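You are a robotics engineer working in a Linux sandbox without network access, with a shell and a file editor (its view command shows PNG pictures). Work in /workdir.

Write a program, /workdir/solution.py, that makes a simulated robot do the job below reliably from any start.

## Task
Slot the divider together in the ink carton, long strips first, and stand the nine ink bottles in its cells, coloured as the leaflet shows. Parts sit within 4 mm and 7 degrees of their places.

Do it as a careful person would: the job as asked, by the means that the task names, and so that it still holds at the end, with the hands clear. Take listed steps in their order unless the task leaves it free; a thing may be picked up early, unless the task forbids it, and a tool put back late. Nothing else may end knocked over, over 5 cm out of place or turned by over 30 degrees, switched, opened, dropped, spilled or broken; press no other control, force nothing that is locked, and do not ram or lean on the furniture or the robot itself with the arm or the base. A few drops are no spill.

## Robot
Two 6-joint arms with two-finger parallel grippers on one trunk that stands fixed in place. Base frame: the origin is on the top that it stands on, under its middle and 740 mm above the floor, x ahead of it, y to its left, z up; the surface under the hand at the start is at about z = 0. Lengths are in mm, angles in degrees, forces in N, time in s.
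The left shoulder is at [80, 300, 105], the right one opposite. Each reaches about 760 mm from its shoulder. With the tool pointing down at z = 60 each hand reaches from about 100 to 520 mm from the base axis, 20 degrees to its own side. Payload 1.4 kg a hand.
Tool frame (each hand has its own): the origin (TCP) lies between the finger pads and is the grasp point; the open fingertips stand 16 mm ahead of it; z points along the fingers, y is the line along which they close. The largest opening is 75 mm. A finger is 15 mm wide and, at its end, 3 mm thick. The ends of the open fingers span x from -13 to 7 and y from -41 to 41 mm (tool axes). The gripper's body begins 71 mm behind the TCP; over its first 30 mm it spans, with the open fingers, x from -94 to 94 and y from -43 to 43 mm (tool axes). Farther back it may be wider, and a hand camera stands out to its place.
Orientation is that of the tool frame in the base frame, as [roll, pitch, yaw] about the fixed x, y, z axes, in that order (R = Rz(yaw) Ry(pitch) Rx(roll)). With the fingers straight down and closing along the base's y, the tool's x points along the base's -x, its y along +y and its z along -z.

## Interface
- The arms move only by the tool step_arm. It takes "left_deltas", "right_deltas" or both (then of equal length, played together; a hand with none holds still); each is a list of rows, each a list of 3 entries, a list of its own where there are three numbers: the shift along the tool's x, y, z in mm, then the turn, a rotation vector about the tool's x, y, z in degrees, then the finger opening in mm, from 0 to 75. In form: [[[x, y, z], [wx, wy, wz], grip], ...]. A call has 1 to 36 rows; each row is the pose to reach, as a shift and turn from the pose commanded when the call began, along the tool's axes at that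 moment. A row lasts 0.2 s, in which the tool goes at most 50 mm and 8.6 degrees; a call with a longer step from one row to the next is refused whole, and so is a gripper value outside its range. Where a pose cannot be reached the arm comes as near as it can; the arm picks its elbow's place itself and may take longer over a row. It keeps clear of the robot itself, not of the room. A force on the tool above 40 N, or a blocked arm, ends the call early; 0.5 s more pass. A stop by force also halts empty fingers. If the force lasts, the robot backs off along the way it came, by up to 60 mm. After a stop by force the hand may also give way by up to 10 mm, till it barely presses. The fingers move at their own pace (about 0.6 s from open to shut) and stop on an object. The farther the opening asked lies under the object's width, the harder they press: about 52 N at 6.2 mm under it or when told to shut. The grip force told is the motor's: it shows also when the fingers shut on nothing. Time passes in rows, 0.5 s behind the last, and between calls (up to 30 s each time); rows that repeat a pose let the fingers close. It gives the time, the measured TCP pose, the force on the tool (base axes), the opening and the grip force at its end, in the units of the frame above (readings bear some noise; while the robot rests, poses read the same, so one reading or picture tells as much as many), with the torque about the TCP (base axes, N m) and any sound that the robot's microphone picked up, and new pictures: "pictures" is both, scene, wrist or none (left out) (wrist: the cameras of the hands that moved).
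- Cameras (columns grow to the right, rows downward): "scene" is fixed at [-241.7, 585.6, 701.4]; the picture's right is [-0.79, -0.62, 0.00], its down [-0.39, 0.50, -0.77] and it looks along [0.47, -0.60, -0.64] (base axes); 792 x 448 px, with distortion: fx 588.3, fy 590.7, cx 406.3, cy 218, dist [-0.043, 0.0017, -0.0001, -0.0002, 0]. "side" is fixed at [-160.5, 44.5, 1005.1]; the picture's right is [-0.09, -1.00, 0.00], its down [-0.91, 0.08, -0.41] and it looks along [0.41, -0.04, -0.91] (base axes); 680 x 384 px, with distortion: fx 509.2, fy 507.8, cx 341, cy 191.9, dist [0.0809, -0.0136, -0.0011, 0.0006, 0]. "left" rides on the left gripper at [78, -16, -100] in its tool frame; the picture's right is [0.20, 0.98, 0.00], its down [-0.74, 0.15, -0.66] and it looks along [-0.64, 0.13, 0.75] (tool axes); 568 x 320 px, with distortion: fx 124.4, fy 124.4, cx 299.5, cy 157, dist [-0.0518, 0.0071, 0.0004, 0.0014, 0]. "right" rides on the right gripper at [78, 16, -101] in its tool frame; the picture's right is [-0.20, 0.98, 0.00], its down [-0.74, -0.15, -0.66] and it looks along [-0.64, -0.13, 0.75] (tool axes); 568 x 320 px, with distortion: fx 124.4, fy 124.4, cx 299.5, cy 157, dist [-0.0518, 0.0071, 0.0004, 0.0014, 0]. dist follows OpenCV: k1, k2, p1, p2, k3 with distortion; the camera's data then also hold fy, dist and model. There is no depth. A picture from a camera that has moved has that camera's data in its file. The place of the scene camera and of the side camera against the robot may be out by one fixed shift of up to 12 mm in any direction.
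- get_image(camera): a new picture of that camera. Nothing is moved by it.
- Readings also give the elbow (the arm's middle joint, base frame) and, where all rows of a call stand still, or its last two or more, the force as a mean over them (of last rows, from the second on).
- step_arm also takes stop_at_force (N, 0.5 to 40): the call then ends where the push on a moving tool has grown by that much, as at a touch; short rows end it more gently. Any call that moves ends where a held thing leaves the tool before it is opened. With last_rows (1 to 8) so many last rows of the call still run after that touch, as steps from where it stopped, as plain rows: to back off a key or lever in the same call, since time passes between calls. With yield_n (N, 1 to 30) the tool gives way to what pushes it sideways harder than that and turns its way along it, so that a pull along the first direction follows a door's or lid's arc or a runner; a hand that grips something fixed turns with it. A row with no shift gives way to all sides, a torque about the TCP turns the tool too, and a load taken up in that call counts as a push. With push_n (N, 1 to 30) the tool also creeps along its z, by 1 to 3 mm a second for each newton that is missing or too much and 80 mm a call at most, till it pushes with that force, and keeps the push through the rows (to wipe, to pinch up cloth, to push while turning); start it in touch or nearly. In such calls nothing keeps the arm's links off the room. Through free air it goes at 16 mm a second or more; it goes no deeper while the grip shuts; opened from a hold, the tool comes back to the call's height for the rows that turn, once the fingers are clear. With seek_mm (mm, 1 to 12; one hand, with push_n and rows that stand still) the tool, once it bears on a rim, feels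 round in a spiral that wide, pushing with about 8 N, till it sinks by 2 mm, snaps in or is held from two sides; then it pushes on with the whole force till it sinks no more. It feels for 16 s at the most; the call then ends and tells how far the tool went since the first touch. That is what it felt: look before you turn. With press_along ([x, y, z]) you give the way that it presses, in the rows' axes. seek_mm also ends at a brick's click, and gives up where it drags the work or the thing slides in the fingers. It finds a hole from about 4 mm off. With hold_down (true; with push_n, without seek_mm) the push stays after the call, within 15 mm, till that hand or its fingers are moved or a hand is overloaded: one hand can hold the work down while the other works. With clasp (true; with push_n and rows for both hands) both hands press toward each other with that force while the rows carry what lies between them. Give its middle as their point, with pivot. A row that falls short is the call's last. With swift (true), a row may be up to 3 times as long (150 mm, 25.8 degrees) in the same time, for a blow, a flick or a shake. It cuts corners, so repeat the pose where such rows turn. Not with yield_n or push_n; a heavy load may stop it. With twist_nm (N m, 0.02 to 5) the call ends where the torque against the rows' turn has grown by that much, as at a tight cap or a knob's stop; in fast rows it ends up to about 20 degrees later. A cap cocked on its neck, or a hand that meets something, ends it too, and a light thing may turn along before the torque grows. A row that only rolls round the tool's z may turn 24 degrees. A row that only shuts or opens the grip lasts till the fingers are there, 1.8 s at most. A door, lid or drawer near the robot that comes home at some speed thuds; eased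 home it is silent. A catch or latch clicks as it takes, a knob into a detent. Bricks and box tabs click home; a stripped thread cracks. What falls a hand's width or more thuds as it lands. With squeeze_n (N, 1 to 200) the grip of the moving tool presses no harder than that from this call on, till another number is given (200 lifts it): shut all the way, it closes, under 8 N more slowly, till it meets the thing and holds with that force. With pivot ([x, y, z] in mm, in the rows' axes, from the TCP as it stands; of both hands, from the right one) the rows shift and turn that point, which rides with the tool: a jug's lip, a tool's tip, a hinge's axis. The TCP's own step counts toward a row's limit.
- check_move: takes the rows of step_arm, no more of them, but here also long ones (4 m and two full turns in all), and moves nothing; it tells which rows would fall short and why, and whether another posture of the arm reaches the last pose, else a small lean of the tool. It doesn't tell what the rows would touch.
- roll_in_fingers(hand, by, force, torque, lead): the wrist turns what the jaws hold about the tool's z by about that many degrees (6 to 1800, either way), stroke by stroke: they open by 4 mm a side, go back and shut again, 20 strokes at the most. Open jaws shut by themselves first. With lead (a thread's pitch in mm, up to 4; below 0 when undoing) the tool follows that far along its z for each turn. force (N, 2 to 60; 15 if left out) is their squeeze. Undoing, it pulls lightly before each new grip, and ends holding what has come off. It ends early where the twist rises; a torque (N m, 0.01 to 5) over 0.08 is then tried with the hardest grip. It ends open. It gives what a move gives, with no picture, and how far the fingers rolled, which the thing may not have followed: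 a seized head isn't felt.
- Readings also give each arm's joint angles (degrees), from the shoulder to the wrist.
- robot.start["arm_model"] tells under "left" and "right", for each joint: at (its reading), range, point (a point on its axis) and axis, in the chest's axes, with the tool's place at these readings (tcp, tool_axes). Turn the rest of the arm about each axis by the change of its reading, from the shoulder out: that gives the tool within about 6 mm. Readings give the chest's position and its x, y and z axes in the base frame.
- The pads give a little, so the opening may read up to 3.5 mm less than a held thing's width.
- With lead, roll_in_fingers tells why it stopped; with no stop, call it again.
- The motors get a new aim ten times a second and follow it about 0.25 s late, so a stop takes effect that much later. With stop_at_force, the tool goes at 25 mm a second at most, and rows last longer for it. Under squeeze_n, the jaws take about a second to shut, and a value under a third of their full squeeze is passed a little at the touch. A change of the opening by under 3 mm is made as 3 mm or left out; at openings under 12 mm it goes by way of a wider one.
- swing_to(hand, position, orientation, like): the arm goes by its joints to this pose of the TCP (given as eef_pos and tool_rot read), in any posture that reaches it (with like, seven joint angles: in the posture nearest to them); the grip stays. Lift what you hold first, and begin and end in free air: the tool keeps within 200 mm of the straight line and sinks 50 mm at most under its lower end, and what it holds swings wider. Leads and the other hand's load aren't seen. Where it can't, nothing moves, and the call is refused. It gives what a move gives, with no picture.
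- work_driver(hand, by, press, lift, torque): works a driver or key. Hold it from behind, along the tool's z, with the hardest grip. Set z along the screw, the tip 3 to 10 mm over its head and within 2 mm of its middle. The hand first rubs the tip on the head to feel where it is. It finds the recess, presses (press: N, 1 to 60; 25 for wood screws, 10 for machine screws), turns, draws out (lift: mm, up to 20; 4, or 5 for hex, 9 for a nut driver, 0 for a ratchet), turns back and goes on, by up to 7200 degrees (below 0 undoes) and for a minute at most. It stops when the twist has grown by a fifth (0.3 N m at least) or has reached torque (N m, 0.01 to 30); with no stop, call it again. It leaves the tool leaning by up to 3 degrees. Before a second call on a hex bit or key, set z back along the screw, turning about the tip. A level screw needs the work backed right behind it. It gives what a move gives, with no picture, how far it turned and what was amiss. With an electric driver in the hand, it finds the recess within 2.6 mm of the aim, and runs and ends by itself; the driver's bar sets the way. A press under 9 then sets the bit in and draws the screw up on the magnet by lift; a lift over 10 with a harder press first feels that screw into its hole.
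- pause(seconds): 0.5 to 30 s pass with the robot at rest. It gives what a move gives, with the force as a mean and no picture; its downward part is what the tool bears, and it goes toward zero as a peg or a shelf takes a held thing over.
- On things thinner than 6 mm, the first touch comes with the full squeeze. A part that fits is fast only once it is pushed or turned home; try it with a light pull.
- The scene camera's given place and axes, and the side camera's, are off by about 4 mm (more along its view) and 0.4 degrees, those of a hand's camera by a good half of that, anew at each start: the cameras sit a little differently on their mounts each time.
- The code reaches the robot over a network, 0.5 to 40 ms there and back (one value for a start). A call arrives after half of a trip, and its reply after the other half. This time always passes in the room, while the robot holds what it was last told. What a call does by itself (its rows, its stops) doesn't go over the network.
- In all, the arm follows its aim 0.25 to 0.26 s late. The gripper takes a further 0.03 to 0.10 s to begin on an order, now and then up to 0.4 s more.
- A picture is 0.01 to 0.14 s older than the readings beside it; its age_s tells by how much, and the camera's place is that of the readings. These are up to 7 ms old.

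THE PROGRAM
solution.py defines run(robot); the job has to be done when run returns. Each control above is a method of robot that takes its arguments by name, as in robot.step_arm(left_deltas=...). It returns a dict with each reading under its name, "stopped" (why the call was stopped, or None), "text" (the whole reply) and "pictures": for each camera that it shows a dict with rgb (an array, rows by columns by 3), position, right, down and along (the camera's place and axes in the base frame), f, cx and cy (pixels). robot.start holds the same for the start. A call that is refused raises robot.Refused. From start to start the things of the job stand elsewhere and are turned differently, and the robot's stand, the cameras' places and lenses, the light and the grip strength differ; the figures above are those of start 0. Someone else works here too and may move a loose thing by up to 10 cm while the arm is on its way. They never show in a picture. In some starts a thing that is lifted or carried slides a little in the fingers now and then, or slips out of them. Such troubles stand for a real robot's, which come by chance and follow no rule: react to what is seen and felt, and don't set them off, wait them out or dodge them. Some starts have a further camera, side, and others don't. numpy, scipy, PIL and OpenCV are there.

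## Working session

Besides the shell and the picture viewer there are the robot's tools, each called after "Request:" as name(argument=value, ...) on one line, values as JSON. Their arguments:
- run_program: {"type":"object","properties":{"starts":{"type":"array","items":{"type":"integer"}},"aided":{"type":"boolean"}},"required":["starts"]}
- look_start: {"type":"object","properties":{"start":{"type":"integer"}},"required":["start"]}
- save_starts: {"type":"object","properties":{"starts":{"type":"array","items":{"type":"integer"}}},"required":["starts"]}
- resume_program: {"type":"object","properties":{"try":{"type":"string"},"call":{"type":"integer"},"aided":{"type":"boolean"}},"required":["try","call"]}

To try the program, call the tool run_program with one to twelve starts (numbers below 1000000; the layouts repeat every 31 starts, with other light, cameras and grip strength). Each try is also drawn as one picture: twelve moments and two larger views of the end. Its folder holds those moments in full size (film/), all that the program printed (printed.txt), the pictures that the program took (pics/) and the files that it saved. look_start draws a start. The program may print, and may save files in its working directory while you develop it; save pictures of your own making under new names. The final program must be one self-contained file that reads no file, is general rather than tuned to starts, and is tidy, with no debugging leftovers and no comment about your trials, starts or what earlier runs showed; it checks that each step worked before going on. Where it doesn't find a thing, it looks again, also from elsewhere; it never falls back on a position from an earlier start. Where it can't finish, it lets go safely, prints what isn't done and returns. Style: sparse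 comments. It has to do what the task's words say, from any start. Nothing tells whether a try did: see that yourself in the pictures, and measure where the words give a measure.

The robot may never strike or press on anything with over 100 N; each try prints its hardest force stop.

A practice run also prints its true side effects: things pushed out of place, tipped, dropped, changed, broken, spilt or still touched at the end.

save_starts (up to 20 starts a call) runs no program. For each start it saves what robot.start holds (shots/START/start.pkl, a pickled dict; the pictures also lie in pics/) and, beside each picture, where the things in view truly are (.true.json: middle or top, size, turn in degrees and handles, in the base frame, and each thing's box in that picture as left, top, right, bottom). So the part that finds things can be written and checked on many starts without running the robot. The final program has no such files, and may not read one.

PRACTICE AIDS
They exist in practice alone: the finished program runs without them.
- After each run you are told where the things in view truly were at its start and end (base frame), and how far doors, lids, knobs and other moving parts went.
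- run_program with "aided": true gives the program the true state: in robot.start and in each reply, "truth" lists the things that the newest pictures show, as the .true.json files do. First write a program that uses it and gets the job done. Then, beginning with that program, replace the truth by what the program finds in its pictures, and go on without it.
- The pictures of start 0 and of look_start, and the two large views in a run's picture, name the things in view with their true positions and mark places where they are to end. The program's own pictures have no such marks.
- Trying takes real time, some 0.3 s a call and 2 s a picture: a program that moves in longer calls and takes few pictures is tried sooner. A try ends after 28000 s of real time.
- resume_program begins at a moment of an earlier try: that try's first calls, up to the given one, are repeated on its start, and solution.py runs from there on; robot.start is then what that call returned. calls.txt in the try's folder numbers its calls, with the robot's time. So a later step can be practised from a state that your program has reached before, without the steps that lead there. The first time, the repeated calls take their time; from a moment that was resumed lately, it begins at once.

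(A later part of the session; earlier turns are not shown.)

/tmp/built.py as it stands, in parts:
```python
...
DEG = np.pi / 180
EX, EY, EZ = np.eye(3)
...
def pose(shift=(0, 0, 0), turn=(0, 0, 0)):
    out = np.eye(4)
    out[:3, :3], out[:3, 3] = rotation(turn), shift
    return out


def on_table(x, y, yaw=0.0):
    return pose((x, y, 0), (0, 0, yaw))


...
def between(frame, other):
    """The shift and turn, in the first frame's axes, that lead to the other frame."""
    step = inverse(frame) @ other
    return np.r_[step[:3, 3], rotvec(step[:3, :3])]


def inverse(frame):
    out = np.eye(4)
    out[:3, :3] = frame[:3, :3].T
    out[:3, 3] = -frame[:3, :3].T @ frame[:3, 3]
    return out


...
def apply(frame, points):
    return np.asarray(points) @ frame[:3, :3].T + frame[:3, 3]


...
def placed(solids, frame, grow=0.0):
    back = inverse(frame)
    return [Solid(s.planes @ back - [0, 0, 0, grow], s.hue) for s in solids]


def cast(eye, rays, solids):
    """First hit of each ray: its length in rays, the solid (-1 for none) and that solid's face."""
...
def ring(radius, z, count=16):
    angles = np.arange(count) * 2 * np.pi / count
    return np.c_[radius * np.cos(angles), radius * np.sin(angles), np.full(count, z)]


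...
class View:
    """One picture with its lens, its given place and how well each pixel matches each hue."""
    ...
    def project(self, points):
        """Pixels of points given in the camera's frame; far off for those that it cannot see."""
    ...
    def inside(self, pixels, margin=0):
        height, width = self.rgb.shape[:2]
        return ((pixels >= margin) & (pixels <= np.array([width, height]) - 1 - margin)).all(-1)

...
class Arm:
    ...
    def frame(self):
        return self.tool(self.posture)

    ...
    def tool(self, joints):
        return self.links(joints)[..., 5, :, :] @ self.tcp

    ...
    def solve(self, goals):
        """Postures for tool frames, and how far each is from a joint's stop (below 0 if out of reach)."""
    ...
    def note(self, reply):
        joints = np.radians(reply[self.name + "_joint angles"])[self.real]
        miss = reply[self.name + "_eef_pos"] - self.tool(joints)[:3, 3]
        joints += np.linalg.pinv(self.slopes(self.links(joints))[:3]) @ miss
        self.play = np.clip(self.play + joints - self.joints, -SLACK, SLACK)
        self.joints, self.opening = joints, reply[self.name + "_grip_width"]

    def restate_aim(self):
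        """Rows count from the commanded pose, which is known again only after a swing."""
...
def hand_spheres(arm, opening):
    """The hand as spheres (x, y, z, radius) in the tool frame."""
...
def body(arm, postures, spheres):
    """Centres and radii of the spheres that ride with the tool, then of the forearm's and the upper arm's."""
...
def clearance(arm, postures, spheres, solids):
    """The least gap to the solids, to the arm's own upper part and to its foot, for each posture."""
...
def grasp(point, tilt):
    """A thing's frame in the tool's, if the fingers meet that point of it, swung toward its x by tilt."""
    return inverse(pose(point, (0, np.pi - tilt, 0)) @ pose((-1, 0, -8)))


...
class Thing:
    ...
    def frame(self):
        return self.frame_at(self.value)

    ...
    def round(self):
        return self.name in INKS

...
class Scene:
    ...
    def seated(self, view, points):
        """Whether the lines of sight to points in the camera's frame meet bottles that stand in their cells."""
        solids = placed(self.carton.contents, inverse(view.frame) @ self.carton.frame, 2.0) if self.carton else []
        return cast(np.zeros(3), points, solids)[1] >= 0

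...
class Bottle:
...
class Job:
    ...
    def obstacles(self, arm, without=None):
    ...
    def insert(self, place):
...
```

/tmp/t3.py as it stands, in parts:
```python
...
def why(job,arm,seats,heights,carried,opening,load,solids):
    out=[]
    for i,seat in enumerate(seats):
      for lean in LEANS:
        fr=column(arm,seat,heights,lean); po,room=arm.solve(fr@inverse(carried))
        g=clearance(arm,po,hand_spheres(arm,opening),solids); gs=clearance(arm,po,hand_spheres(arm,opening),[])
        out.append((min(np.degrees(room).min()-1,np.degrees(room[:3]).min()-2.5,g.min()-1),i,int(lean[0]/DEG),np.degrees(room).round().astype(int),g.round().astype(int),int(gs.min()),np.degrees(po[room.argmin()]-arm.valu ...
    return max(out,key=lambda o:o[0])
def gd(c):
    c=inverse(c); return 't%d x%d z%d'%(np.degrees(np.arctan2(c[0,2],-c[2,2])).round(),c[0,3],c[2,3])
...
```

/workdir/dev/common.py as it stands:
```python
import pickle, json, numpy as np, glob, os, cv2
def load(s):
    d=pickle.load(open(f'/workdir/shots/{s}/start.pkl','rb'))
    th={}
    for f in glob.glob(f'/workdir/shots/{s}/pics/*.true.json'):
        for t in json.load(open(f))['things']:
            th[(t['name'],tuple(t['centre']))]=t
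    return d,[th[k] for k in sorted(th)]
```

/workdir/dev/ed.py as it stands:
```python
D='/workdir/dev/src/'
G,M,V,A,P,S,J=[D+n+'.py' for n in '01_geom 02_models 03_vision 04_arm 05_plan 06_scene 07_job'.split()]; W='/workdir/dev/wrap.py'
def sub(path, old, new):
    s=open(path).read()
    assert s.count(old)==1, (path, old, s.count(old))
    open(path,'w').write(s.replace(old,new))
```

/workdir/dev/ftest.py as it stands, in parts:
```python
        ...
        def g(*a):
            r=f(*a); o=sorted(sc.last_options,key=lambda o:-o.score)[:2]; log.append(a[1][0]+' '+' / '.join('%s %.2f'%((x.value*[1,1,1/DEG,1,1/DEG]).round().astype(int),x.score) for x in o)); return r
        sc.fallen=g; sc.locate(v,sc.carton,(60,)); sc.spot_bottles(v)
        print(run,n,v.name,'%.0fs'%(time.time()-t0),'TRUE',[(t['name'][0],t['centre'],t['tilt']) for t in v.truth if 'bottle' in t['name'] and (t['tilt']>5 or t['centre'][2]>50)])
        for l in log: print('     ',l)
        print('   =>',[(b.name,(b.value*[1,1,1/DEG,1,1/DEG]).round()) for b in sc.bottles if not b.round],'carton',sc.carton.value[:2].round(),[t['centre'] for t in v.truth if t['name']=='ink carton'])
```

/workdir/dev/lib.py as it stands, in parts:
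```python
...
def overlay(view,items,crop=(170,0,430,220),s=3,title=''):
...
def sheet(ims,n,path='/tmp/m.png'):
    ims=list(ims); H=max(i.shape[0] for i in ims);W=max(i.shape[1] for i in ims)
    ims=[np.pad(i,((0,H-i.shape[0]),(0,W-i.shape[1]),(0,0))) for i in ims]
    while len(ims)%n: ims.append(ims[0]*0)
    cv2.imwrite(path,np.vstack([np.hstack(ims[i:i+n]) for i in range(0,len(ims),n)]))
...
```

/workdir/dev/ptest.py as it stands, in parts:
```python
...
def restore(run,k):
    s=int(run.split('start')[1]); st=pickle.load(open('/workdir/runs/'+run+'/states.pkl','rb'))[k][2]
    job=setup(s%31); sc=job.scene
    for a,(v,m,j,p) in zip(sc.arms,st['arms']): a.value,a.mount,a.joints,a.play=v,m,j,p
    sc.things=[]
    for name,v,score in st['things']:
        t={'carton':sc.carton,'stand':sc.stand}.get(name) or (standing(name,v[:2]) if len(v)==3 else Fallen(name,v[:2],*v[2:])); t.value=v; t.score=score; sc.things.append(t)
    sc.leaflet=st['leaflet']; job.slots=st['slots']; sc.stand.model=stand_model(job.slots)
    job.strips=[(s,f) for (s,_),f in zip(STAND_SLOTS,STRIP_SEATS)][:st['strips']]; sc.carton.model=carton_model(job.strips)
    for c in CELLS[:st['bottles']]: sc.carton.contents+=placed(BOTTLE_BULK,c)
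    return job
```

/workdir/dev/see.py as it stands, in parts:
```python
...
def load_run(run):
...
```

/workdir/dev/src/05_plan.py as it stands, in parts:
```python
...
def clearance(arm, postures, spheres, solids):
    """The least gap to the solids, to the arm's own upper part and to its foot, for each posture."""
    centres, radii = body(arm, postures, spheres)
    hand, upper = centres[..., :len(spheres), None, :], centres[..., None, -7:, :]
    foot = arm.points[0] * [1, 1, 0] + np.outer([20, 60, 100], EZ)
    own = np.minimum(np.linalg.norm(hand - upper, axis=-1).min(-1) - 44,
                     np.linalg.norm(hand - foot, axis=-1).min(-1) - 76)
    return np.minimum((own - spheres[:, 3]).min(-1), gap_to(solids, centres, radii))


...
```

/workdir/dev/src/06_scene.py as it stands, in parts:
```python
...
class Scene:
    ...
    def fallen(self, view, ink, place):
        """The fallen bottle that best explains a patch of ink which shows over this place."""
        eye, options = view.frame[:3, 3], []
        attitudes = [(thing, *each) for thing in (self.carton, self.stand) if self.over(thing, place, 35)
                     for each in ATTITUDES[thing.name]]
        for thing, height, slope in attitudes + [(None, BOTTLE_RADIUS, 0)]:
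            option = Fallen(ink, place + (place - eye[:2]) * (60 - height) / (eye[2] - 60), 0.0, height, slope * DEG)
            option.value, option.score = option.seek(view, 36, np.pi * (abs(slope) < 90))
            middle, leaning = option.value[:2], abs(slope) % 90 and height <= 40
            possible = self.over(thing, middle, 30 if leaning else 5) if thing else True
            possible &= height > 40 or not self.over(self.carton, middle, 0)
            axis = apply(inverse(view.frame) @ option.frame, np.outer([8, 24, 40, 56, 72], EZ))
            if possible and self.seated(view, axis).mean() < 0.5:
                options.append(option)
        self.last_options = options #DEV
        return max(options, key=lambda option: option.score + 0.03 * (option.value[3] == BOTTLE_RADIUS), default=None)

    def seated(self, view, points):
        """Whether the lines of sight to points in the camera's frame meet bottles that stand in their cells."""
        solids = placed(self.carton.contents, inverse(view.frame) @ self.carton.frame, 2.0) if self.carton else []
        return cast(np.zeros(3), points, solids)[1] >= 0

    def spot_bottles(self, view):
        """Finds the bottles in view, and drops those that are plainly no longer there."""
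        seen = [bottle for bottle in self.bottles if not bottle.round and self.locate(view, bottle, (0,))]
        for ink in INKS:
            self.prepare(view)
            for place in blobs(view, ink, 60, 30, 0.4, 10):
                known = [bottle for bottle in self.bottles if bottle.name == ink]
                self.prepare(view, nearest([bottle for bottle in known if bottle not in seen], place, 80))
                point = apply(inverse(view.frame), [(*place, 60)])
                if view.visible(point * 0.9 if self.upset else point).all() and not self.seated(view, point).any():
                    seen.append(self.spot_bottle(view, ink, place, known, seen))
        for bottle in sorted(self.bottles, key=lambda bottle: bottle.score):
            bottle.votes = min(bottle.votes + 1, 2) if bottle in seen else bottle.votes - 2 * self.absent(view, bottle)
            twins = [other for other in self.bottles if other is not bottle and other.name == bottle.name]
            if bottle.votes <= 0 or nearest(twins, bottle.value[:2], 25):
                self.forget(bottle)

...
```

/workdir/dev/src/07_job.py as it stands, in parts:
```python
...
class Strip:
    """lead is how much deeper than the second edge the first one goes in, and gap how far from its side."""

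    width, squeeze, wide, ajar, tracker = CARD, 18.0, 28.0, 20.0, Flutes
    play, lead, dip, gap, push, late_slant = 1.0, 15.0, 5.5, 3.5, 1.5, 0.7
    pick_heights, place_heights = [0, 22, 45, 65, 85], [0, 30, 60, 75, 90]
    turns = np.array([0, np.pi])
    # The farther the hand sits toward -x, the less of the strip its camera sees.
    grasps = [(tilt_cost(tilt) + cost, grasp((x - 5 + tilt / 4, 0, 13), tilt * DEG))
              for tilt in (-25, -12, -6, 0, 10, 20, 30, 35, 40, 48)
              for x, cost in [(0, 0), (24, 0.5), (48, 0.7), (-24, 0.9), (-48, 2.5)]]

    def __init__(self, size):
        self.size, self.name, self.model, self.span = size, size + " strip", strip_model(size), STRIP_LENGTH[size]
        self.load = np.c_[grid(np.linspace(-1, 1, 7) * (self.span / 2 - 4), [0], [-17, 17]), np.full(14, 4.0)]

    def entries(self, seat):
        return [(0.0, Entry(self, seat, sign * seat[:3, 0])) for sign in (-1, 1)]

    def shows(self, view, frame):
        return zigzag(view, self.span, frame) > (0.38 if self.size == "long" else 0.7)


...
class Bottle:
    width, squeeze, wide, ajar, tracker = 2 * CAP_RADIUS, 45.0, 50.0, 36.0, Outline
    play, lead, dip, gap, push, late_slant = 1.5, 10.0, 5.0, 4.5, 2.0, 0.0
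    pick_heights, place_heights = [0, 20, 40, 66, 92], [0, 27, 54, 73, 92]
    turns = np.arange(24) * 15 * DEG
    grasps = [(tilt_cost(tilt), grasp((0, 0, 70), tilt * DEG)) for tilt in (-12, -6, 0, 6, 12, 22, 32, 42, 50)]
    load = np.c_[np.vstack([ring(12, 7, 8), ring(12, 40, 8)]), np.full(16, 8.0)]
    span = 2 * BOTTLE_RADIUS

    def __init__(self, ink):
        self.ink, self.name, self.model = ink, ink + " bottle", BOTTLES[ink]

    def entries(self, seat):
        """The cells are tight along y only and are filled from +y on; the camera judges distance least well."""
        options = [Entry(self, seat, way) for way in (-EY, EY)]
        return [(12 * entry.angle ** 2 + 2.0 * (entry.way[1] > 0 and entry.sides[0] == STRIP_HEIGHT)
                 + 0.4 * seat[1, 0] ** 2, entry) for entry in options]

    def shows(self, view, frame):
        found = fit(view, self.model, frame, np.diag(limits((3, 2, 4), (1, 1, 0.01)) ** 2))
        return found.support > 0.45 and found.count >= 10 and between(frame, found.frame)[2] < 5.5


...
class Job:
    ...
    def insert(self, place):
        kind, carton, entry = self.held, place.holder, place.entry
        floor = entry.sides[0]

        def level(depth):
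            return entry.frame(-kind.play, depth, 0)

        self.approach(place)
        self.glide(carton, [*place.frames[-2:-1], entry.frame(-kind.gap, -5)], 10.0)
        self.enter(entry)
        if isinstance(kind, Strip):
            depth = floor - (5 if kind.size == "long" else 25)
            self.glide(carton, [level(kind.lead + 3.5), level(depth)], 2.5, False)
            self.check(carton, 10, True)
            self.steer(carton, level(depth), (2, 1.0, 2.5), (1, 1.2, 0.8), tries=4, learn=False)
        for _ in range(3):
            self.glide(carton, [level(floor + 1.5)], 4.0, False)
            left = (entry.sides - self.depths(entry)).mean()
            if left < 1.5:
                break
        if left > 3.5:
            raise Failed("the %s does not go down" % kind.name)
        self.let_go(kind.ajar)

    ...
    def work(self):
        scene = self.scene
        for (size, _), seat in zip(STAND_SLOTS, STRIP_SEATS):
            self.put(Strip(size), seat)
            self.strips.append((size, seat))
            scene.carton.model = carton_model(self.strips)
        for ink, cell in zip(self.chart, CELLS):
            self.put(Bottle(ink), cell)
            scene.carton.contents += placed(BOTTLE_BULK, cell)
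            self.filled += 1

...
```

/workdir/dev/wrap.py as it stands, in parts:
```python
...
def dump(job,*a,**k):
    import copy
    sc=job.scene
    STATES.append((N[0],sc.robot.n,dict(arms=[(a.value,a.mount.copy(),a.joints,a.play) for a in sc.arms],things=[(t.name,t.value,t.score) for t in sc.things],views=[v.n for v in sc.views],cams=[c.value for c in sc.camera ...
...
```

```bash
cd /workdir/dev; grep PLAN ../runs/021_start53/trace.txt | cut -c6-110 | sed -n '5,6p;13,15p'; cat > /tmp/t5.py <<'E'
import sys; sys.path[:0]=['/workdir/dev','/tmp']
from t3 import *
job=restore('021_start49',-1); sc=job.scene; h=[b for b in sc.bottles if b.name=='green'][0]; kind=Bottle('green'); print(np.degrees(sc.arms[1].value),sc.arms[1].points)
for arm in sc.arms:
    R=[(why(job,arm,[h.frame@pose(turn=t*EZ) for t in kind.turns],kind.pick_heights,carried,kind.wide,kind.load,job.obstacles(arm,h)),gd(carried)) for c,carried in kind.grasps]
    for r in sorted(R,key=lambda r:-r[0][0])[:4]: print(arm.name,r[1],*r[0])
E
python /tmp/t5.py; python - <<'E'
import cv2,glob
im=cv2.imread(sorted(glob.glob('/workdir/runs/021_start49/film/*'))[-1]); print(im.shape); cv2.imwrite('/tmp/m.png',im)
E
```

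```text
PLAN blue call 139 right cost 3.1 tilt 42 x -5 pick 15 place 60 way [0. 1. 0.] angle 9 Thing [ 476.9 -132
PLAN green call 199 left cost 1.4 tilt 12 x -1 pick -15 place -15 way [0. 1. 0.] angle 9 Thing [154.3 182
PLAN blue call 418 right cost 3.3 tilt 32 x -3 pick 0 place 45 way [-0. -1. -0.] angle 9 Thing [ 248.9 -2
[-1.28 -0.08  0.56  1.58 -0.84  2.46] [[  60.  -300.    64. ]
 [  80.  -299.8  104.9]
 [ 195.2 -298.9  342.5]
 [ 446.8 -297.   361.3]
 [ 484.8 -296.7  286.5]
 [ 444.6 -296.7  252. ]]
left t50 x-5 z75 -19.317061401443596 19 12 [39 35 30 42 52] [ -6  -6 -18 -18 -15] 60 [81 49 52 32 95  2]
left t-12 x2 z77 -59.79577951308232 0 0 [-57 -57 -57 -57 -57] [-16 -10  -5  -4   2] 60 [ 73  85 -10 100  82  59]
left t-6 x1 z77 -59.79577951308232 0 0 [-57 -57 -57 -57 -57] [-12  -6  -4  -5   0] 60 [ 74  84 -10 100  87  61]
left t0 x0 z78 -59.79577951308232 0 0 [-57 -57 -57 -57 -57] [-9 -5 -6 -4 -1] 60 [ 76  84 -10 100  91  64]
right t-6 x1 z77 -2.97539560975801 21 20 [15 10  5  5  5] [-2 -1 -2 20 31] -1 [-25 -31 121  83  86  16]
right t-12 x2 z77 -3.467981372452016 21 20 [13  9  4  3  2] [-2 -1 -2 20 39] -2 [-29 -29 114  86  81  12]
right t0 x0 z78 -3.7913428955712902 21 12 [16 11  7  2 -2] [-3 -2 -1 -3  4] -2 [-28 -43 119  90  87  14]
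right t6 x0 z78 -8.033590246937976 21 0 [16 12  8  3 -2] [-7 -4 -1  5 17] -7 [-18 -34 116  90  94  24]
(400, 640, 3)
```

View /tmp/m.png

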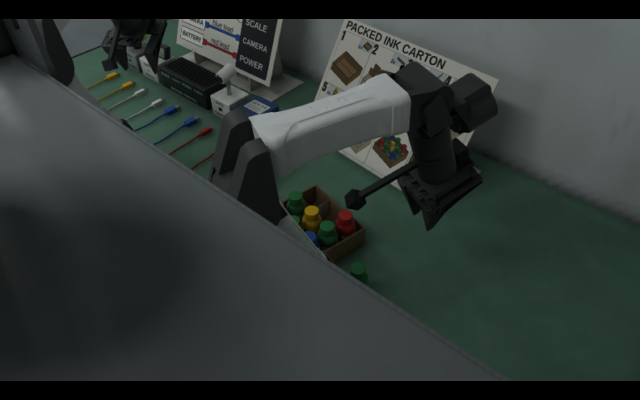

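```bash
cd /workdir/dev; python - <<'E'
from see import *
from common import load
ims=[]
for s in range(31):
    d,t=load(s)
    if 'side' not in d['pictures']: continue
    for cam in ('side','scene'):
        v=View(d['pictures'][cam]); 
        for base in ([60,-300,0],[60,300,0]):
            c=v.project(apply(inverse(v.frame),[np.array(base)+[20,0,40]]))[0]
            if not v.inside(c,45) or len(ims)>=6: continue
            im=cv2.resize(np.clip(v.rgb[...,::-1]*1.6,0,255).astype(np.uint8),None,fx=3,fy=3,interpolation=cv2.INTER_CUBIC)
            for r,col in ((76,(0,255,255)),(50,(255,0,255))):
                for z in (0,60):
                    p=(v.project(apply(inverse(v.frame),ring(r,z,48)+base))+.5)*3
                    for u in p: cv2.circle(im,tuple(u.astype(int)),1,col,-1)
            im=np.pad(im,((300,300),(300,300),(0,0))); x,y=(c*3+300).astype(int); ims.append(im[y-170:y+170,x-200:x+200])
    if len(ims)>=6: break
sheet(ims,3)
E
```

```text
(no output)
```

View /tmp/m.png

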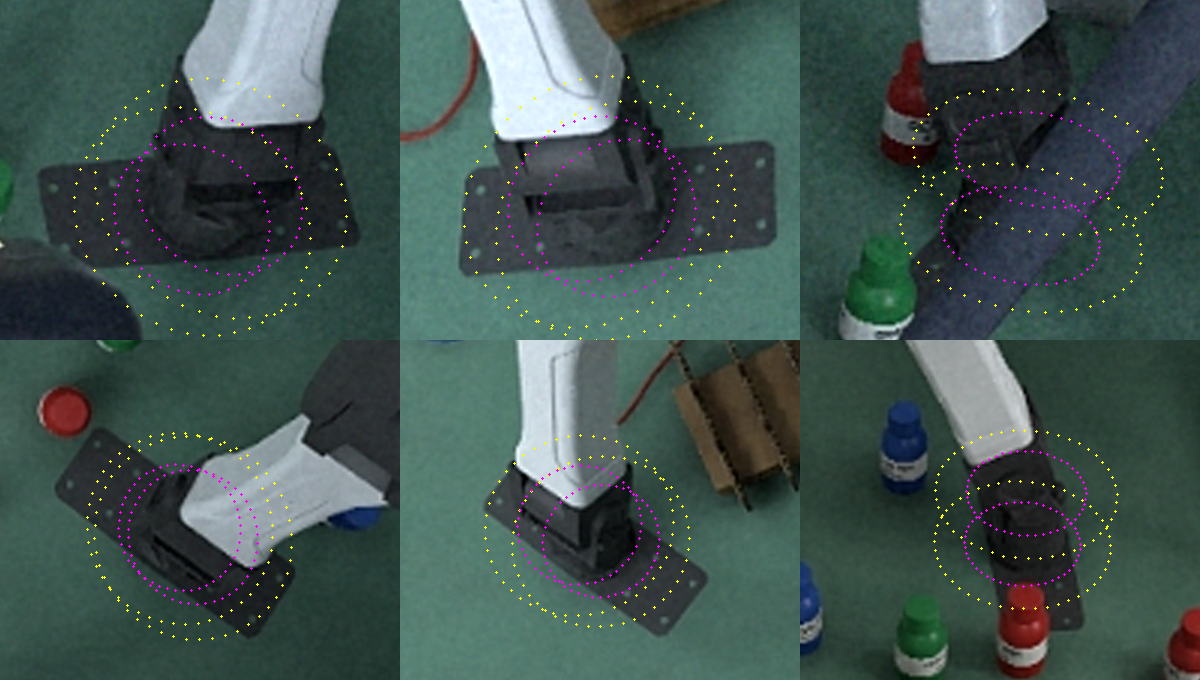

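```bash
cd /workdir; cp solution.py dev/sol_wrap.py; cat > solution.py <<'E'
import sys,pickle
sys.path.insert(0,'/workdir/dev')
from lib import *
def run(robot):
    job=Job(robot); arm=job.scene.arms[1]; arm.note(robot.pause(seconds=0.5)); arm.restate_aim(); rng=np.random.default_rng(0); out=[]
    while len(out)<260:
        r,a=rng.uniform(60,150),rng.uniform(-1.3,1.3); p=arm.points[0,:2]+r*np.array([np.cos(a),np.sin(a)])
        T=on_table(*p,rng.uniform(-4,4))@pose(rng.uniform(-30,90)*EZ)@inverse(grasp((0,0,70),rng.uniform(-15,35)*DEG))
        q,room=arm.solve(T)
        if room<2*DEG: continue
        g=clearance(arm,q,hand_spheres(arm,75),[])
        if not -35<g<12: continue
        s=between(arm.tool(arm.aim),T); rep=robot.check_move(right_deltas=[[s[:3].tolist(),np.degrees(s[3:]).tolist(),75.0]])
        out.append((q,float(g),rep['text']))
    pickle.dump((out,robot.start['arm_model'],robot.start['chest position']),open('own.pkl','wb'))
E
```

```text
(no output)
```

Request:
run_program(starts=[49], aided=true)

```text
start 49: the program ran to its end; ended at 8 s after 262 calls; force stops 0; side effects: none; picture: runs/022_start49/film.png
truly, at the start (base frame, mm): ink carton middle [214.0, -162.0, 25.0], turned -103.0 degrees; long divider strip middle [219.0, 64.0, 33.0], turned -84.0 degrees; short divider strip middle [307.0, 72.0, 33.0], turned -84.0 degrees; long divider strip middle [263.0, 68.0, 33.0], turned -84.0 degrees; short divider strip middle [351.0, 77.0, 33.0], turned -84.0 degrees; red ink bottle middle [359.0, -453.0, 40.0], turned -16.0 degrees; green ink bottle middle [165.0, -27.0, 40.0], turned 83.0 degrees; blue ink bottle middle [47.0, -101.0, 40.0], turned -61.0 degrees; green ink bottle middle [380.0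, -89.0, 40.0], turned -82.0 degrees; yellow ink bottle middle [495.0, -394.0, 40.0], turned -89.0 degrees; green ink bottle middle [157.0, -318.0, 40.0], turned 1.0 degrees; blue ink bottle middle [82.0, 65.0, 40.0], turned -95.0 degrees; green ink bottle middle [287.0, -306.0, 40.0], turned 19.0 degrees; red ink bottle middle [186.0, -459.0, 40.0], turned 120.0 degrees; red plug middle [303.0, 288.0, 7.0], turned -90.0 degrees; blue plug middle [304.0, 352.0, 7.0], turned -90.0 degrees
truly, at the end (base frame, mm): ink carton middle [214.0, -162.0, 25.0], turned -103.0 degrees; long divider strip middle [219.0, 64.0, 33.0], turned -84.0 degrees; short divider strip middle [307.0, 72.0, 33.0], turned -84.0 degrees; long divider strip middle [263.0, 68.0, 33.0], turned -84.0 degrees; short divider strip middle [351.0, 77.0, 33.0], turned -84.0 degrees; red ink bottle middle [359.0, -453.0, 40.0], turned -16.0 degrees; green ink bottle middle [165.0, -27.0, 40.0], turned 83.0 degrees; blue ink bottle middle [47.0, -101.0, 40.0], turned -61.0 degrees; green ink bottle middle [380.0, -89.0, 40.0], turned -82.0 degrees; yellow ink bottle middle [495.0, -394.0, 40.0], turned -89.0 degrees; green ink bottle middle [157.0, -318.0, 40.0], turned 1.0 degrees; blue ink bottle middle [82.0, 65.0, 40.0], turned -95.0 degrees; green ink bottle middle [287.0, -306.0, 40.0], turned 19.0 degrees; red ink bottle middle [186.0, -459.0, 40.0], turned 120.0 degrees; red plug middle [303.0, 288.0, 7.0], turned -90.0 degrees; blue plug middle [304.0, 352.0, 7.0], turned -90.0 degrees
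```

```bash
cd /workdir; cp dev/sol_wrap.py solution.py; python - <<'E'
import pickle,re,glob,collections,numpy as np
out,_,_=pickle.load(open(sorted(glob.glob('runs/*start49/own.pkl'))[-1],'rb'))
C=collections.defaultdict(list)
for q,g,t in out: C[re.sub(r'-?\d+\.?\d*','N',t)[:260]].append(g)
for k,v in C.items(): print(len(v),np.percentile(v,[0,10,50,90,100]).round(),k)
E
```

```text
59 [-35. -32. -25. -15.   2.] right hand would fall short: row N (row N: the arm would meet the robot's body; short by N mm and N degrees; no clear posture reaches the last pose from here)
71 [-34. -30. -19.  -9.   8.] right hand would fall short: row N (row N: the arm would meet the robot's body; short by N mm and N degrees; no clear posture reaches the last pose from here; it does with the tool turned by [N, N, N] degrees about the base axes)
121 [-31.  -9.   1.  10.  12.] every row is in reach
7 [-33. -23. -11.  -2.   5.] right hand would fall short: row N (row N: the arm would meet the robot's body; short by N mm and N degrees; another posture of the arm reaches the last pose)
2 [-32. -31. -26. -21. -20.] right hand would fall short: row N (row N: joint N at its end (N is at the shoulder); short by N mm and N degrees; no clear posture reaches the last pose from here)
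```

```bash
cd /workdir/dev; cat > /tmp/t6.py <<'E'
import sys; sys.path[:0]=['/workdir/dev']
from ptest import *
import glob
out,model,chest=pickle.load(open('/workdir/runs/022_start49/own.pkl','rb'))
d,_=load(49%31); d=dict(d); d['arm_model']=model; d['chest position']=chest
arm=Arm(types.SimpleNamespace(start=d),'right'); sp=hand_spheres(arm,75)
rows=[]
for q,g,t in out:
    c,r=body(arm,q,sp); hand=c[:len(sp),None]; up=c[None,-7:]; foot=arm.points[0]*[1,1,0]+np.outer([20,60,100],EZ)
    a=np.linalg.norm(hand-up,axis=-1)-44-sp[:,3:]; b=np.linalg.norm(hand-foot,axis=-1)-76-sp[:,3:]
    rows.append((g,'every' in t,a.min(),b.min(),*np.unravel_index(a.argmin(),a.shape),*np.unravel_index(b.argmin(),b.shape)))
R=np.array(rows); 
for lo in range(-20,12,4):
    m=(R[:,0]>=lo)&(R[:,0]<lo+4); print(lo,m.sum(),'ok %.2f'%R[m,1].mean(), 'foot-bound ok',R[m&(R[:,3]<R[:,2]),1].round().astype(int).sum(),'/',(m&(R[:,3]<R[:,2])).sum())
for r in R[(R[:,0]>-8)&(R[:,1]==0)]: print(r[[2,3]].round(),sp[int(r[4])],int(r[5]),sp[int(r[6])],int(r[7]))
E
python /tmp/t6.py
```

```text
-20 13 ok 0.08 foot-bound ok 1 / 11
-16 22 ok 0.18 foot-bound ok 1 / 17
-12 24 ok 0.38 foot-bound ok 6 / 18
-8 25 ok 0.84 foot-bound ok 14 / 16
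-4 20 ok 0.95 foot-bound ok 13 / 14
0 19 ok 0.95 foot-bound ok 11 / 12
4 26 ok 0.96 foot-bound ok 21 / 22
8 21 ok 0.95 foot-bound ok 13 / 14
[-8. -6.] [  91.   19. -115.   24.] 5 [  91.   19. -115.   24.] 2
[19. -2.] [-55.   49.5 -52.   12. ] 6 [-30.   49.5 -52.   12. ] 2
[-3. -5.] [  91.   19. -115.   24.] 5 [  91.   19. -115.   24.] 2
[12.  5.] [  91.   19. -115.   24.] 5 [  91.   19. -115.   24.] 2
[37. -4.] [ -5.  -49.5 -52.   12. ] 6 [ -5.  -49.5 -52.   12. ] 2
[31.  2.] [-55.   49.5 -52.   12. ] 6 [-30.   49.5 -52.   12. ] 2
[-6.  1.] [  91.   19. -115.   24.] 5 [  91.   19. -115.   24.] 2
[36.  8.] [ -5.  -49.5 -52.   12. ] 6 [ -5.  -49.5 -52.   12. ] 2
```

```bash
cd /workdir/runs; awk '/DROP/{d=1} d' 021_start52/trace.txt | grep -v "steer" | sed 's/SURVEY.*)\] /SURVEY /' | awk '/held back/{n++} n<1||(/held back/&&n==1)' | grep -v "fallen?.* 0\.[0-7]" | awk '/PLAN/{p++} p>=1 || !/go#/' | cut -c1-165 | head -90
```

```text
 844 DROP in 6.7 s
 844   pic 92 held 0.80 3.6 0.1 1.6 0.0 -2.8 0.0 w 27.0 SLID
 853   pic 93 held 0.81 -1.1 0.2 0.0 -0.0 1.0 0.0 w 27.0 
 853   pic 93 carton out 2.6 sup 0.88 n 124 surp 2 at 409.8 -244.9 -91.2 | rel -52.1 2.2 91.1 -1.7 0.0 105.5 | true-est 0.8 0.2 0.5 tilt 3
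 860    call 275 STOPPED FORCED: the held thing left the tool
 860 NOTE FORCED: the held thing left the tool
 863     grip (36.0,) 36.0
1027 SURVEY g2(512,-461)0.84 g2(295,-400)0.90 y2(449,-537)0.83 r2(426,-612)0.89 b2(170,-597)0.90
1027 TRUE fallen g(415.0 -197.0 70.0)t32
1038   pic 108 carton out 1.6 sup 0.79 n 162 surp 1 at 407.9 -244.9 -91.3 | rel l(0.4 -25.0 25.0)6 s(-26.0 -1.5 25.0)0 l(0.6 22.0 25.0)0 s(27.0 -0.5 25.0)2 g(-48.2 1
1039 CHECK False pic 108 0.07 2 1.4 1.1 4.7
1043   pic 109 carton out 1.4 sup 0.72 n 126 surp 2 at 407.7 -244.8 -91.3 | rel l(0.4 -25.0 25.0)6 s(-26.0 -1.5 25.0)0 l(0.6 22.0 25.0)0 s(27.0 -0.5 25.0)2 g(-48.2 1
1088 CHECK False pic 109 0.08 2 0.5 0.4 0.6
1088 NOTE the green bottle is not in its seat
1091 PLAN green call 319 right cost 1.1 tilt 22 x -2 pick -30 place 105 way [-0. -1. -0.] angle 14 Thing [ 295.1 -400.3    0. ]
1106       go#320 rows 10 err -1.1 0.1 1.5 | -0.0 -0.4 0.0 0.1 0.2 0.6 F 4.5 -0.8 3.0
1107   pic 110 green out 1.3 sup 0.87 n 45 surp 1 at 295.5 -401.0 1.1 | rel -0.4 1.5 95.6 -0.0 -0.8 -30.5
1141       go#322 rows 7 err -1.4 1.5 -2.2 | -0.0 0.2 0.2 0.2 -0.4 -0.4 F -0.8 0.0 2.2
1142   pic 111 green out 1.3 sup 0.75 n 42 surp 1 at 295.8 -399.6 1.3 | rel -3.0 1.0 17.3 0.3 0.6 -29.6
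1143       go#324 rows 1 err 1.0 -0.5 0.9 | -0.0 -0.3 0.1 -0.4 0.0 0.1 F 3.7 -0.8 1.1
1144       go#325 rows 5 err 0.2 1.1 -0.1 | 0.2 0.0 -0.0 0.1 0.1 0.4 F -1.7 -1.1 2.8
1146   pic 112 green out 0.9 sup 0.68 n 38 surp 1 at 295.8 -400.3 1.4 | rel -0.4 2.4 -0.5 0.1 0.2 -30.2
1147       go#327 rows 1 err -0.5 0.6 -0.8 | 0.1 0.1 0.0 0.1 0.0 -0.1 F -2.0 2.1 0.6
1149     grip (0.0,) 27.0
1150   pic 113 held 0.81 1.0 0.0 -0.1 -0.0 -0.9 -0.0 w 27.0 
1152       go#331 rows 5 err -1.4 0.6 -1.8 | 0.0 0.4 -0.0 0.3 0.0 0.0 F -0.5 -0.1 -4.7
1154       go#332 rows 7 err 0.0 1.6 -1.3 | 0.0 0.2 0.0 0.2 -0.5 -0.1 F -3.0 2.4 -4.6
1158       go#333 rows 13 err -3.2 -0.8 -0.8 | 0.2 0.1 -0.1 0.9 0.1 -0.6 F -7.3 -3.1 -6.1
1160   pic 114 held 0.67 0.0 0.1 -0.3 0.0 0.1 0.0 w 27.0 
1160   pic 114 carton out 4.0 sup 0.87 n 138 surp 11 at 408.4 -243.6 -92.4 | rel -49.4 -7.5 93.1 -1.6 0.6 107.0 | true-est 0.2 -0.0 0.4 tilt 2
1201       go#335 rows 7 err -3.5 2.8 6.2 | 0.2 -0.6 -0.9 1.6 -0.9 0.5 F 3.5 0.8 4.8
1202   pic 115 held 0.80 0.3 -0.1 0.0 0.1 -0.2 -0.0 w 27.0 
1203   pic 115 carton out 8.8 sup 0.68 n 89 surp 0 at 410.1 -235.6 -97.7 | rel -50.0 -5.6 62.5 11.9 -12.0 109.9 | true-est -0.5 -17.8 0.2 tilt 13
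1207       go#337 rows 5 err 2.2 3.3 4.9 | 0.3 -0.3 -0.4 -0.5 -0.1 0.4 F -7.4 -3.5 1.5
1209       go#338 rows 2 err 2.2 1.5 4.2 | 0.1 -0.5 -0.0 -0.7 0.2 0.2 F -5.2 -3.5 1.4
1211       go#339 rows 1 err -3.2 -1.8 -8.3 | 0.0 1.2 -0.0 1.0 0.0 -0.4 F -2.3 -0.9 0.0
1213       go#340 rows 2 err -2.0 -0.3 -6.9 | 0.0 1.0 0.0 0.6 0.0 0.4 F 3.6 2.6 0.3
1215       go#341 rows 2 err -1.3 -0.8 -4.9 | 0.0 0.7 0.0 0.4 0.0 -0.3 F 3.4 1.7 0.7
1216       go#342 rows 1 err -1.3 -0.8 -4.2 | 0.0 0.6 0.0 0.4 0.0 -0.3 F 2.6 2.7 -0.6
1218       go#343 rows 1 err -1.3 -0.3 -2.5 | 0.0 0.3 0.0 0.4 0.0 0.4 F 3.8 2.4 0.5
1220       go#344 rows 1 err -1.1 -0.8 -2.3 | 0.0 0.3 0.0 0.3 0.0 -0.4 F 3.1 2.8 -0.3
1223       go#345 rows 5 err -2.4 -0.3 0.4 | -0.2 -0.5 0.3 0.2 -0.7 -0.2 F 3.0 3.6 2.3
1224       go#346 rows 1 err -1.8 0.2 -0.2 | -0.0 -0.1 0.1 0.3 -0.4 -0.0 F -2.6 1.3 3.9
1226       go#347 rows 1 err -1.3 0.4 -0.9 | -0.0 0.0 0.1 0.2 -0.3 -0.0 F -1.9 0.5 2.1
1227   pic 116 held 0.80 -0.4 -0.1 0.1 0.0 0.3 -0.0 w 27.0 
1229 NOTE the carton has moved
1236       go#350 rows 5 err -0.1 -0.7 -2.3 | 0.0 0.1 0.4 -0.4 0.2 0.0 F -1.2 -1.0 -4.5
1239       go#351 rows 6 err 3.2 -3.1 -1.5 | -0.2 0.1 0.3 -0.8 0.8 -0.3 F -7.3 -2.1 -5.7
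1242       go#352 rows 6 err 5.4 -1.9 -0.7 | -0.2 0.4 -0.2 -0.9 0.6 -0.4 F -9.0 -1.2 -5.0
1242   pic 117 held 0.67 -0.1 0.2 0.0 -0.0 0.1 -0.0 w 27.0 
1243   pic 117 carton out 1.6 sup 0.92 n 88 surp 1 at 438.2 -235.6 -101.9 | rel -51.3 7.7 94.1 0.1 -1.1 119.7 | true-est -0.1 0.2 0.4 tilt 1
1272       go#354 rows 7 err -0.2 -1.9 28.9 | -0.0 -3.1 -1.6 0.7 0.6 -0.2 F -0.8 0.5 11.7
1273   pic 118 held 0.67 -0.2 0.1 0.1 -0.0 0.2 0.0 w 27.0 
1273   pic 118 carton out 2.0 sup 0.73 n 73 surp 1 at 437.4 -237.4 -101.9 | rel -54.9 10.3 88.1 12.7 -18.0 118.2 | true-est 0.1 -0.1 0.4 tilt 18
1277       go#356 rows 7 err 2.9 0.7 29.7 | 0.0 -3.2 -1.1 -1.0 0.3 0.3 F -8.2 -2.2 13.6
1281       go#357 rows 8 err 4.5 2.1 30.3 | 0.0 -2.5 -2.1 -0.3 -0.1 0.0 F -4.1 0.7 15.5
1285       go#358 rows 8 err 12.8 5.0 31.1 | 0.0 -2.0 -1.5 -3.4 0.0 0.0 F -2.5 0.1 13.2
1289 NOTE the right arm is held back
```

```bash
cd /workdir/dev; grep "fallen?.*green" ../runs/021_start52/trace.txt | cut -c12-80 | awk '$5>380 && $5<440 && $6>-260' | head -12; python - <<'E'
from see import *
views,fits=load_run('021_start52')
sheet([overlay(views[n],[],(170,0,430,220),2,str(n)) for n in (93,109,110,114)],4)
E
```

```text
fallen? pic 109 green 405.2 -196.7 174.4 57.0 -50.0 0.77
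fallen? pic 110 green 404.7 -198.2 170.0 57.0 -50.0 0.71
```

View /tmp/m.png

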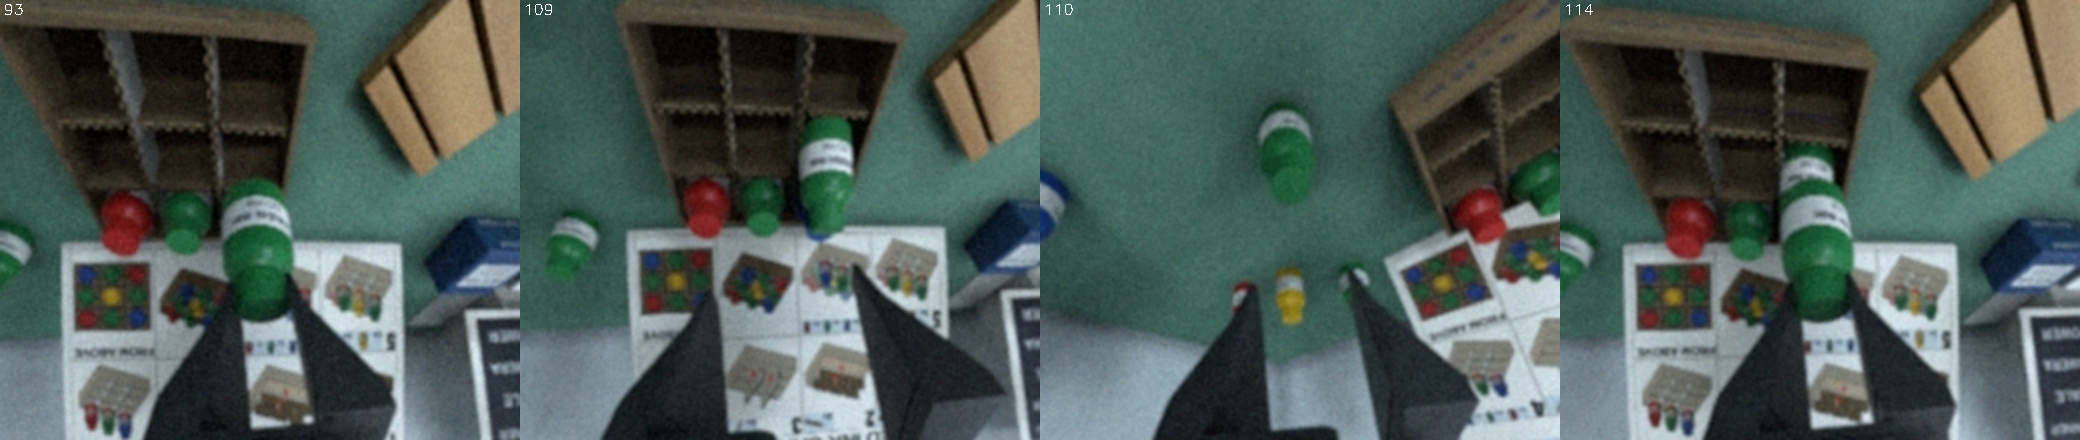

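```bash
cd /workdir/dev; python - <<'E'
from ed import *
sub(S,'''    def seated(self, view, points):
        """Whether the lines of sight to points in the camera's frame meet bottles that stand in their cells."""
        solids = placed(self.carton.contents, inverse(view.frame) @ self.carton.frame, 2.0) if self.carton else []
        return cast(np.zeros(3), points, solids)[1] >= 0
''','''    def seated(self, view, ink, points):
        """Whether the lines of sight to points in the camera's frame meet bottles of this ink in their cells."""
        solids = [solid for thing in self.things for solid in placed(thing.contents, thing.frame, 2.0) if solid.hue == ink]
        return cast(np.zeros(3), points, placed(solids, inverse(view.frame)))[1] >= 0
''')
sub(S,'self.seated(view, axis)','self.seated(view, ink, axis)')
sub(S,'self.seated(view, point)','self.seated(view, ink, point)')
sub(J,'scene.carton.contents += placed(BOTTLE_BULK, cell)','scene.carton.contents += [solid._replace(hue=ink) for solid in placed(BOTTLE_BULK, cell)]')
sub(P,'''np.linalg.norm(hand - upper, axis=-1).min(-1) - 44''','''np.linalg.norm(hand - upper, axis=-1).min(-1) - 42''')
sub(P,'''np.linalg.norm(hand - foot, axis=-1).min(-1) - 76''','''np.linalg.norm(hand - foot, axis=-1).min(-1) - 72''')
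sub(J,'''    play, lead, dip, gap, push, late_slant = 1.0, 15.0, 5.5, 3.5, 1.5, 0.7''','''    play, lead, dip, gap, push, late_slant, slack = 1.0, 15.0, 5.5, 3.5, 1.5, 0.7, 3.5''')
sub(J,'''    play, lead, dip, gap, push, late_slant = 1.5, 10.0, 5.0, 4.5, 2.0, 0.0''','''    play, lead, dip, gap, push, late_slant, slack = 1.5, 10.0, 5.0, 4.5, 2.0, 0.0, 9.0''')
sub(J,'if left > 3.5:','if left > kind.slack:')
sub(J,'between(frame, found.frame)[2] < 5.5','between(frame, found.frame)[2] < 7')
sub('ptest.py','''    for c in CELLS[:st['bottles']]: sc.carton.contents+=placed(BOTTLE_BULK,c)''','''    for c,ink in zip(CELLS[:st['bottles']],job.chart): sc.carton.contents+=[x._replace(hue=ink) for x in placed(BOTTLE_BULK,c)]''')
sub('ftest.py',"for l in log: print('     ',l)","for l in log:\n            if '/' in l: print('     ',l)")
sub('ftest.py',"[:2]; log","[:3]; log")
sub('ftest.py',",'carton',sc.carton.value[:2].round(),[t['centre'] for t in v.truth if t['name']=='ink carton'])",")")
E
(timeout 550 python ftest.py 021_start52:109,110 020_start37:79 020_start39:71 > /tmp/p1.txt 2>&1 & timeout 550 python ftest.py 019_start6:71 019_start14:92,97,98 019_start4:83 > /tmp/p2.txt 2>&1; wait); cat /tmp/p1.txt /tmp/p2.txt | cut -c1-200
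```

```text
021_start52 109 right 19s TRUE [('g', [415.0, -197.0, 70.0], 32)]
      g [ 425 -192   -4   57   50] 0.90 / [ 447 -187   26   57  -50] 0.89 / [ 420 -196    6   63   25] 0.83
      g [ 413 -204    0   87   90] 0.79 / [ 403 -197 -181   57  -50] 0.78 / [ 417 -195    2   63   25] 0.73
   => [('green', array([ 422., -196.,   -3.,   66.,   57.]))]
Traceback (most recent call last):
  File "/workdir/dev/ftest.py", line 21, in <module>
    job=state(run,n); sc=job.scene; v=prep(sc,views[n]); t0=time.time(); log=[]
  File "/workdir/dev/ftest.py", line 10, in state
    S=pickle.load(open('/workdir/runs/'+run+'/states.pkl','rb')); k=min(k for k,s in enumerate(S) if s[0]>=n)
                                                                    ~~~^^^^^^^^^^^^^^^^^^^^^^^^^^^^^^^^^^^^^^
ValueError: min() iterable argument is empty
019_start6 71 left 21s TRUE [('g', [283.0, 189.0, 64.0], 59)]
      g [284 189   0  63  25] 0.87 / [298 188   4  57  50] 0.86 / [312 187 -15  57 -50] 0.82
      g [283 189   0  63  25] 0.84 / [289 188   7  57  50] 0.73 / [271 191 163  57 -50] 0.73
   => [('green', array([287., 189.,  -1.,  61.,  30.]))]
019_start14 92 scene 10s TRUE [('g', [333.0, -129.0, 90.0], 0)]
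      g [ 340 -138    0   87   90] 0.77 / [ 348 -150    0   44  -90] 0.76 / [ 393 -213  -50   20    0] 0.76
   => []
019_start14 97 right 14s TRUE [('g', [333.0, -129.0, 90.0], 0)]
      g [ 341 -134    0   87   90] 0.66 / [ 443  -48 -128   20    0] 0.66
      g [ 342 -135    0   87   90] 0.66 / [ 352 -130 -152   40  -40] 0.65 / [ 382 -108   41   20    0] 0.65
   => []
019_start14 98 right 10s TRUE [('g', [333.0, -129.0, 90.0], 0)]
      g [ 331 -140    0   87   90] 0.75 / [ 338 -135 -170   57  -50] 0.67 / [ 360 -130 -166   40  -40] 0.67
   => []
019_start4 83 scene 15s TRUE [('g', [407.0, -250.0, 60.0], 57)]
      g [ 401 -275  -54   57  -50] 0.82 / [ 395 -262  -96   57   50] 0.81 / [ 393 -252  -88   63   25] 0.80
   => []
```

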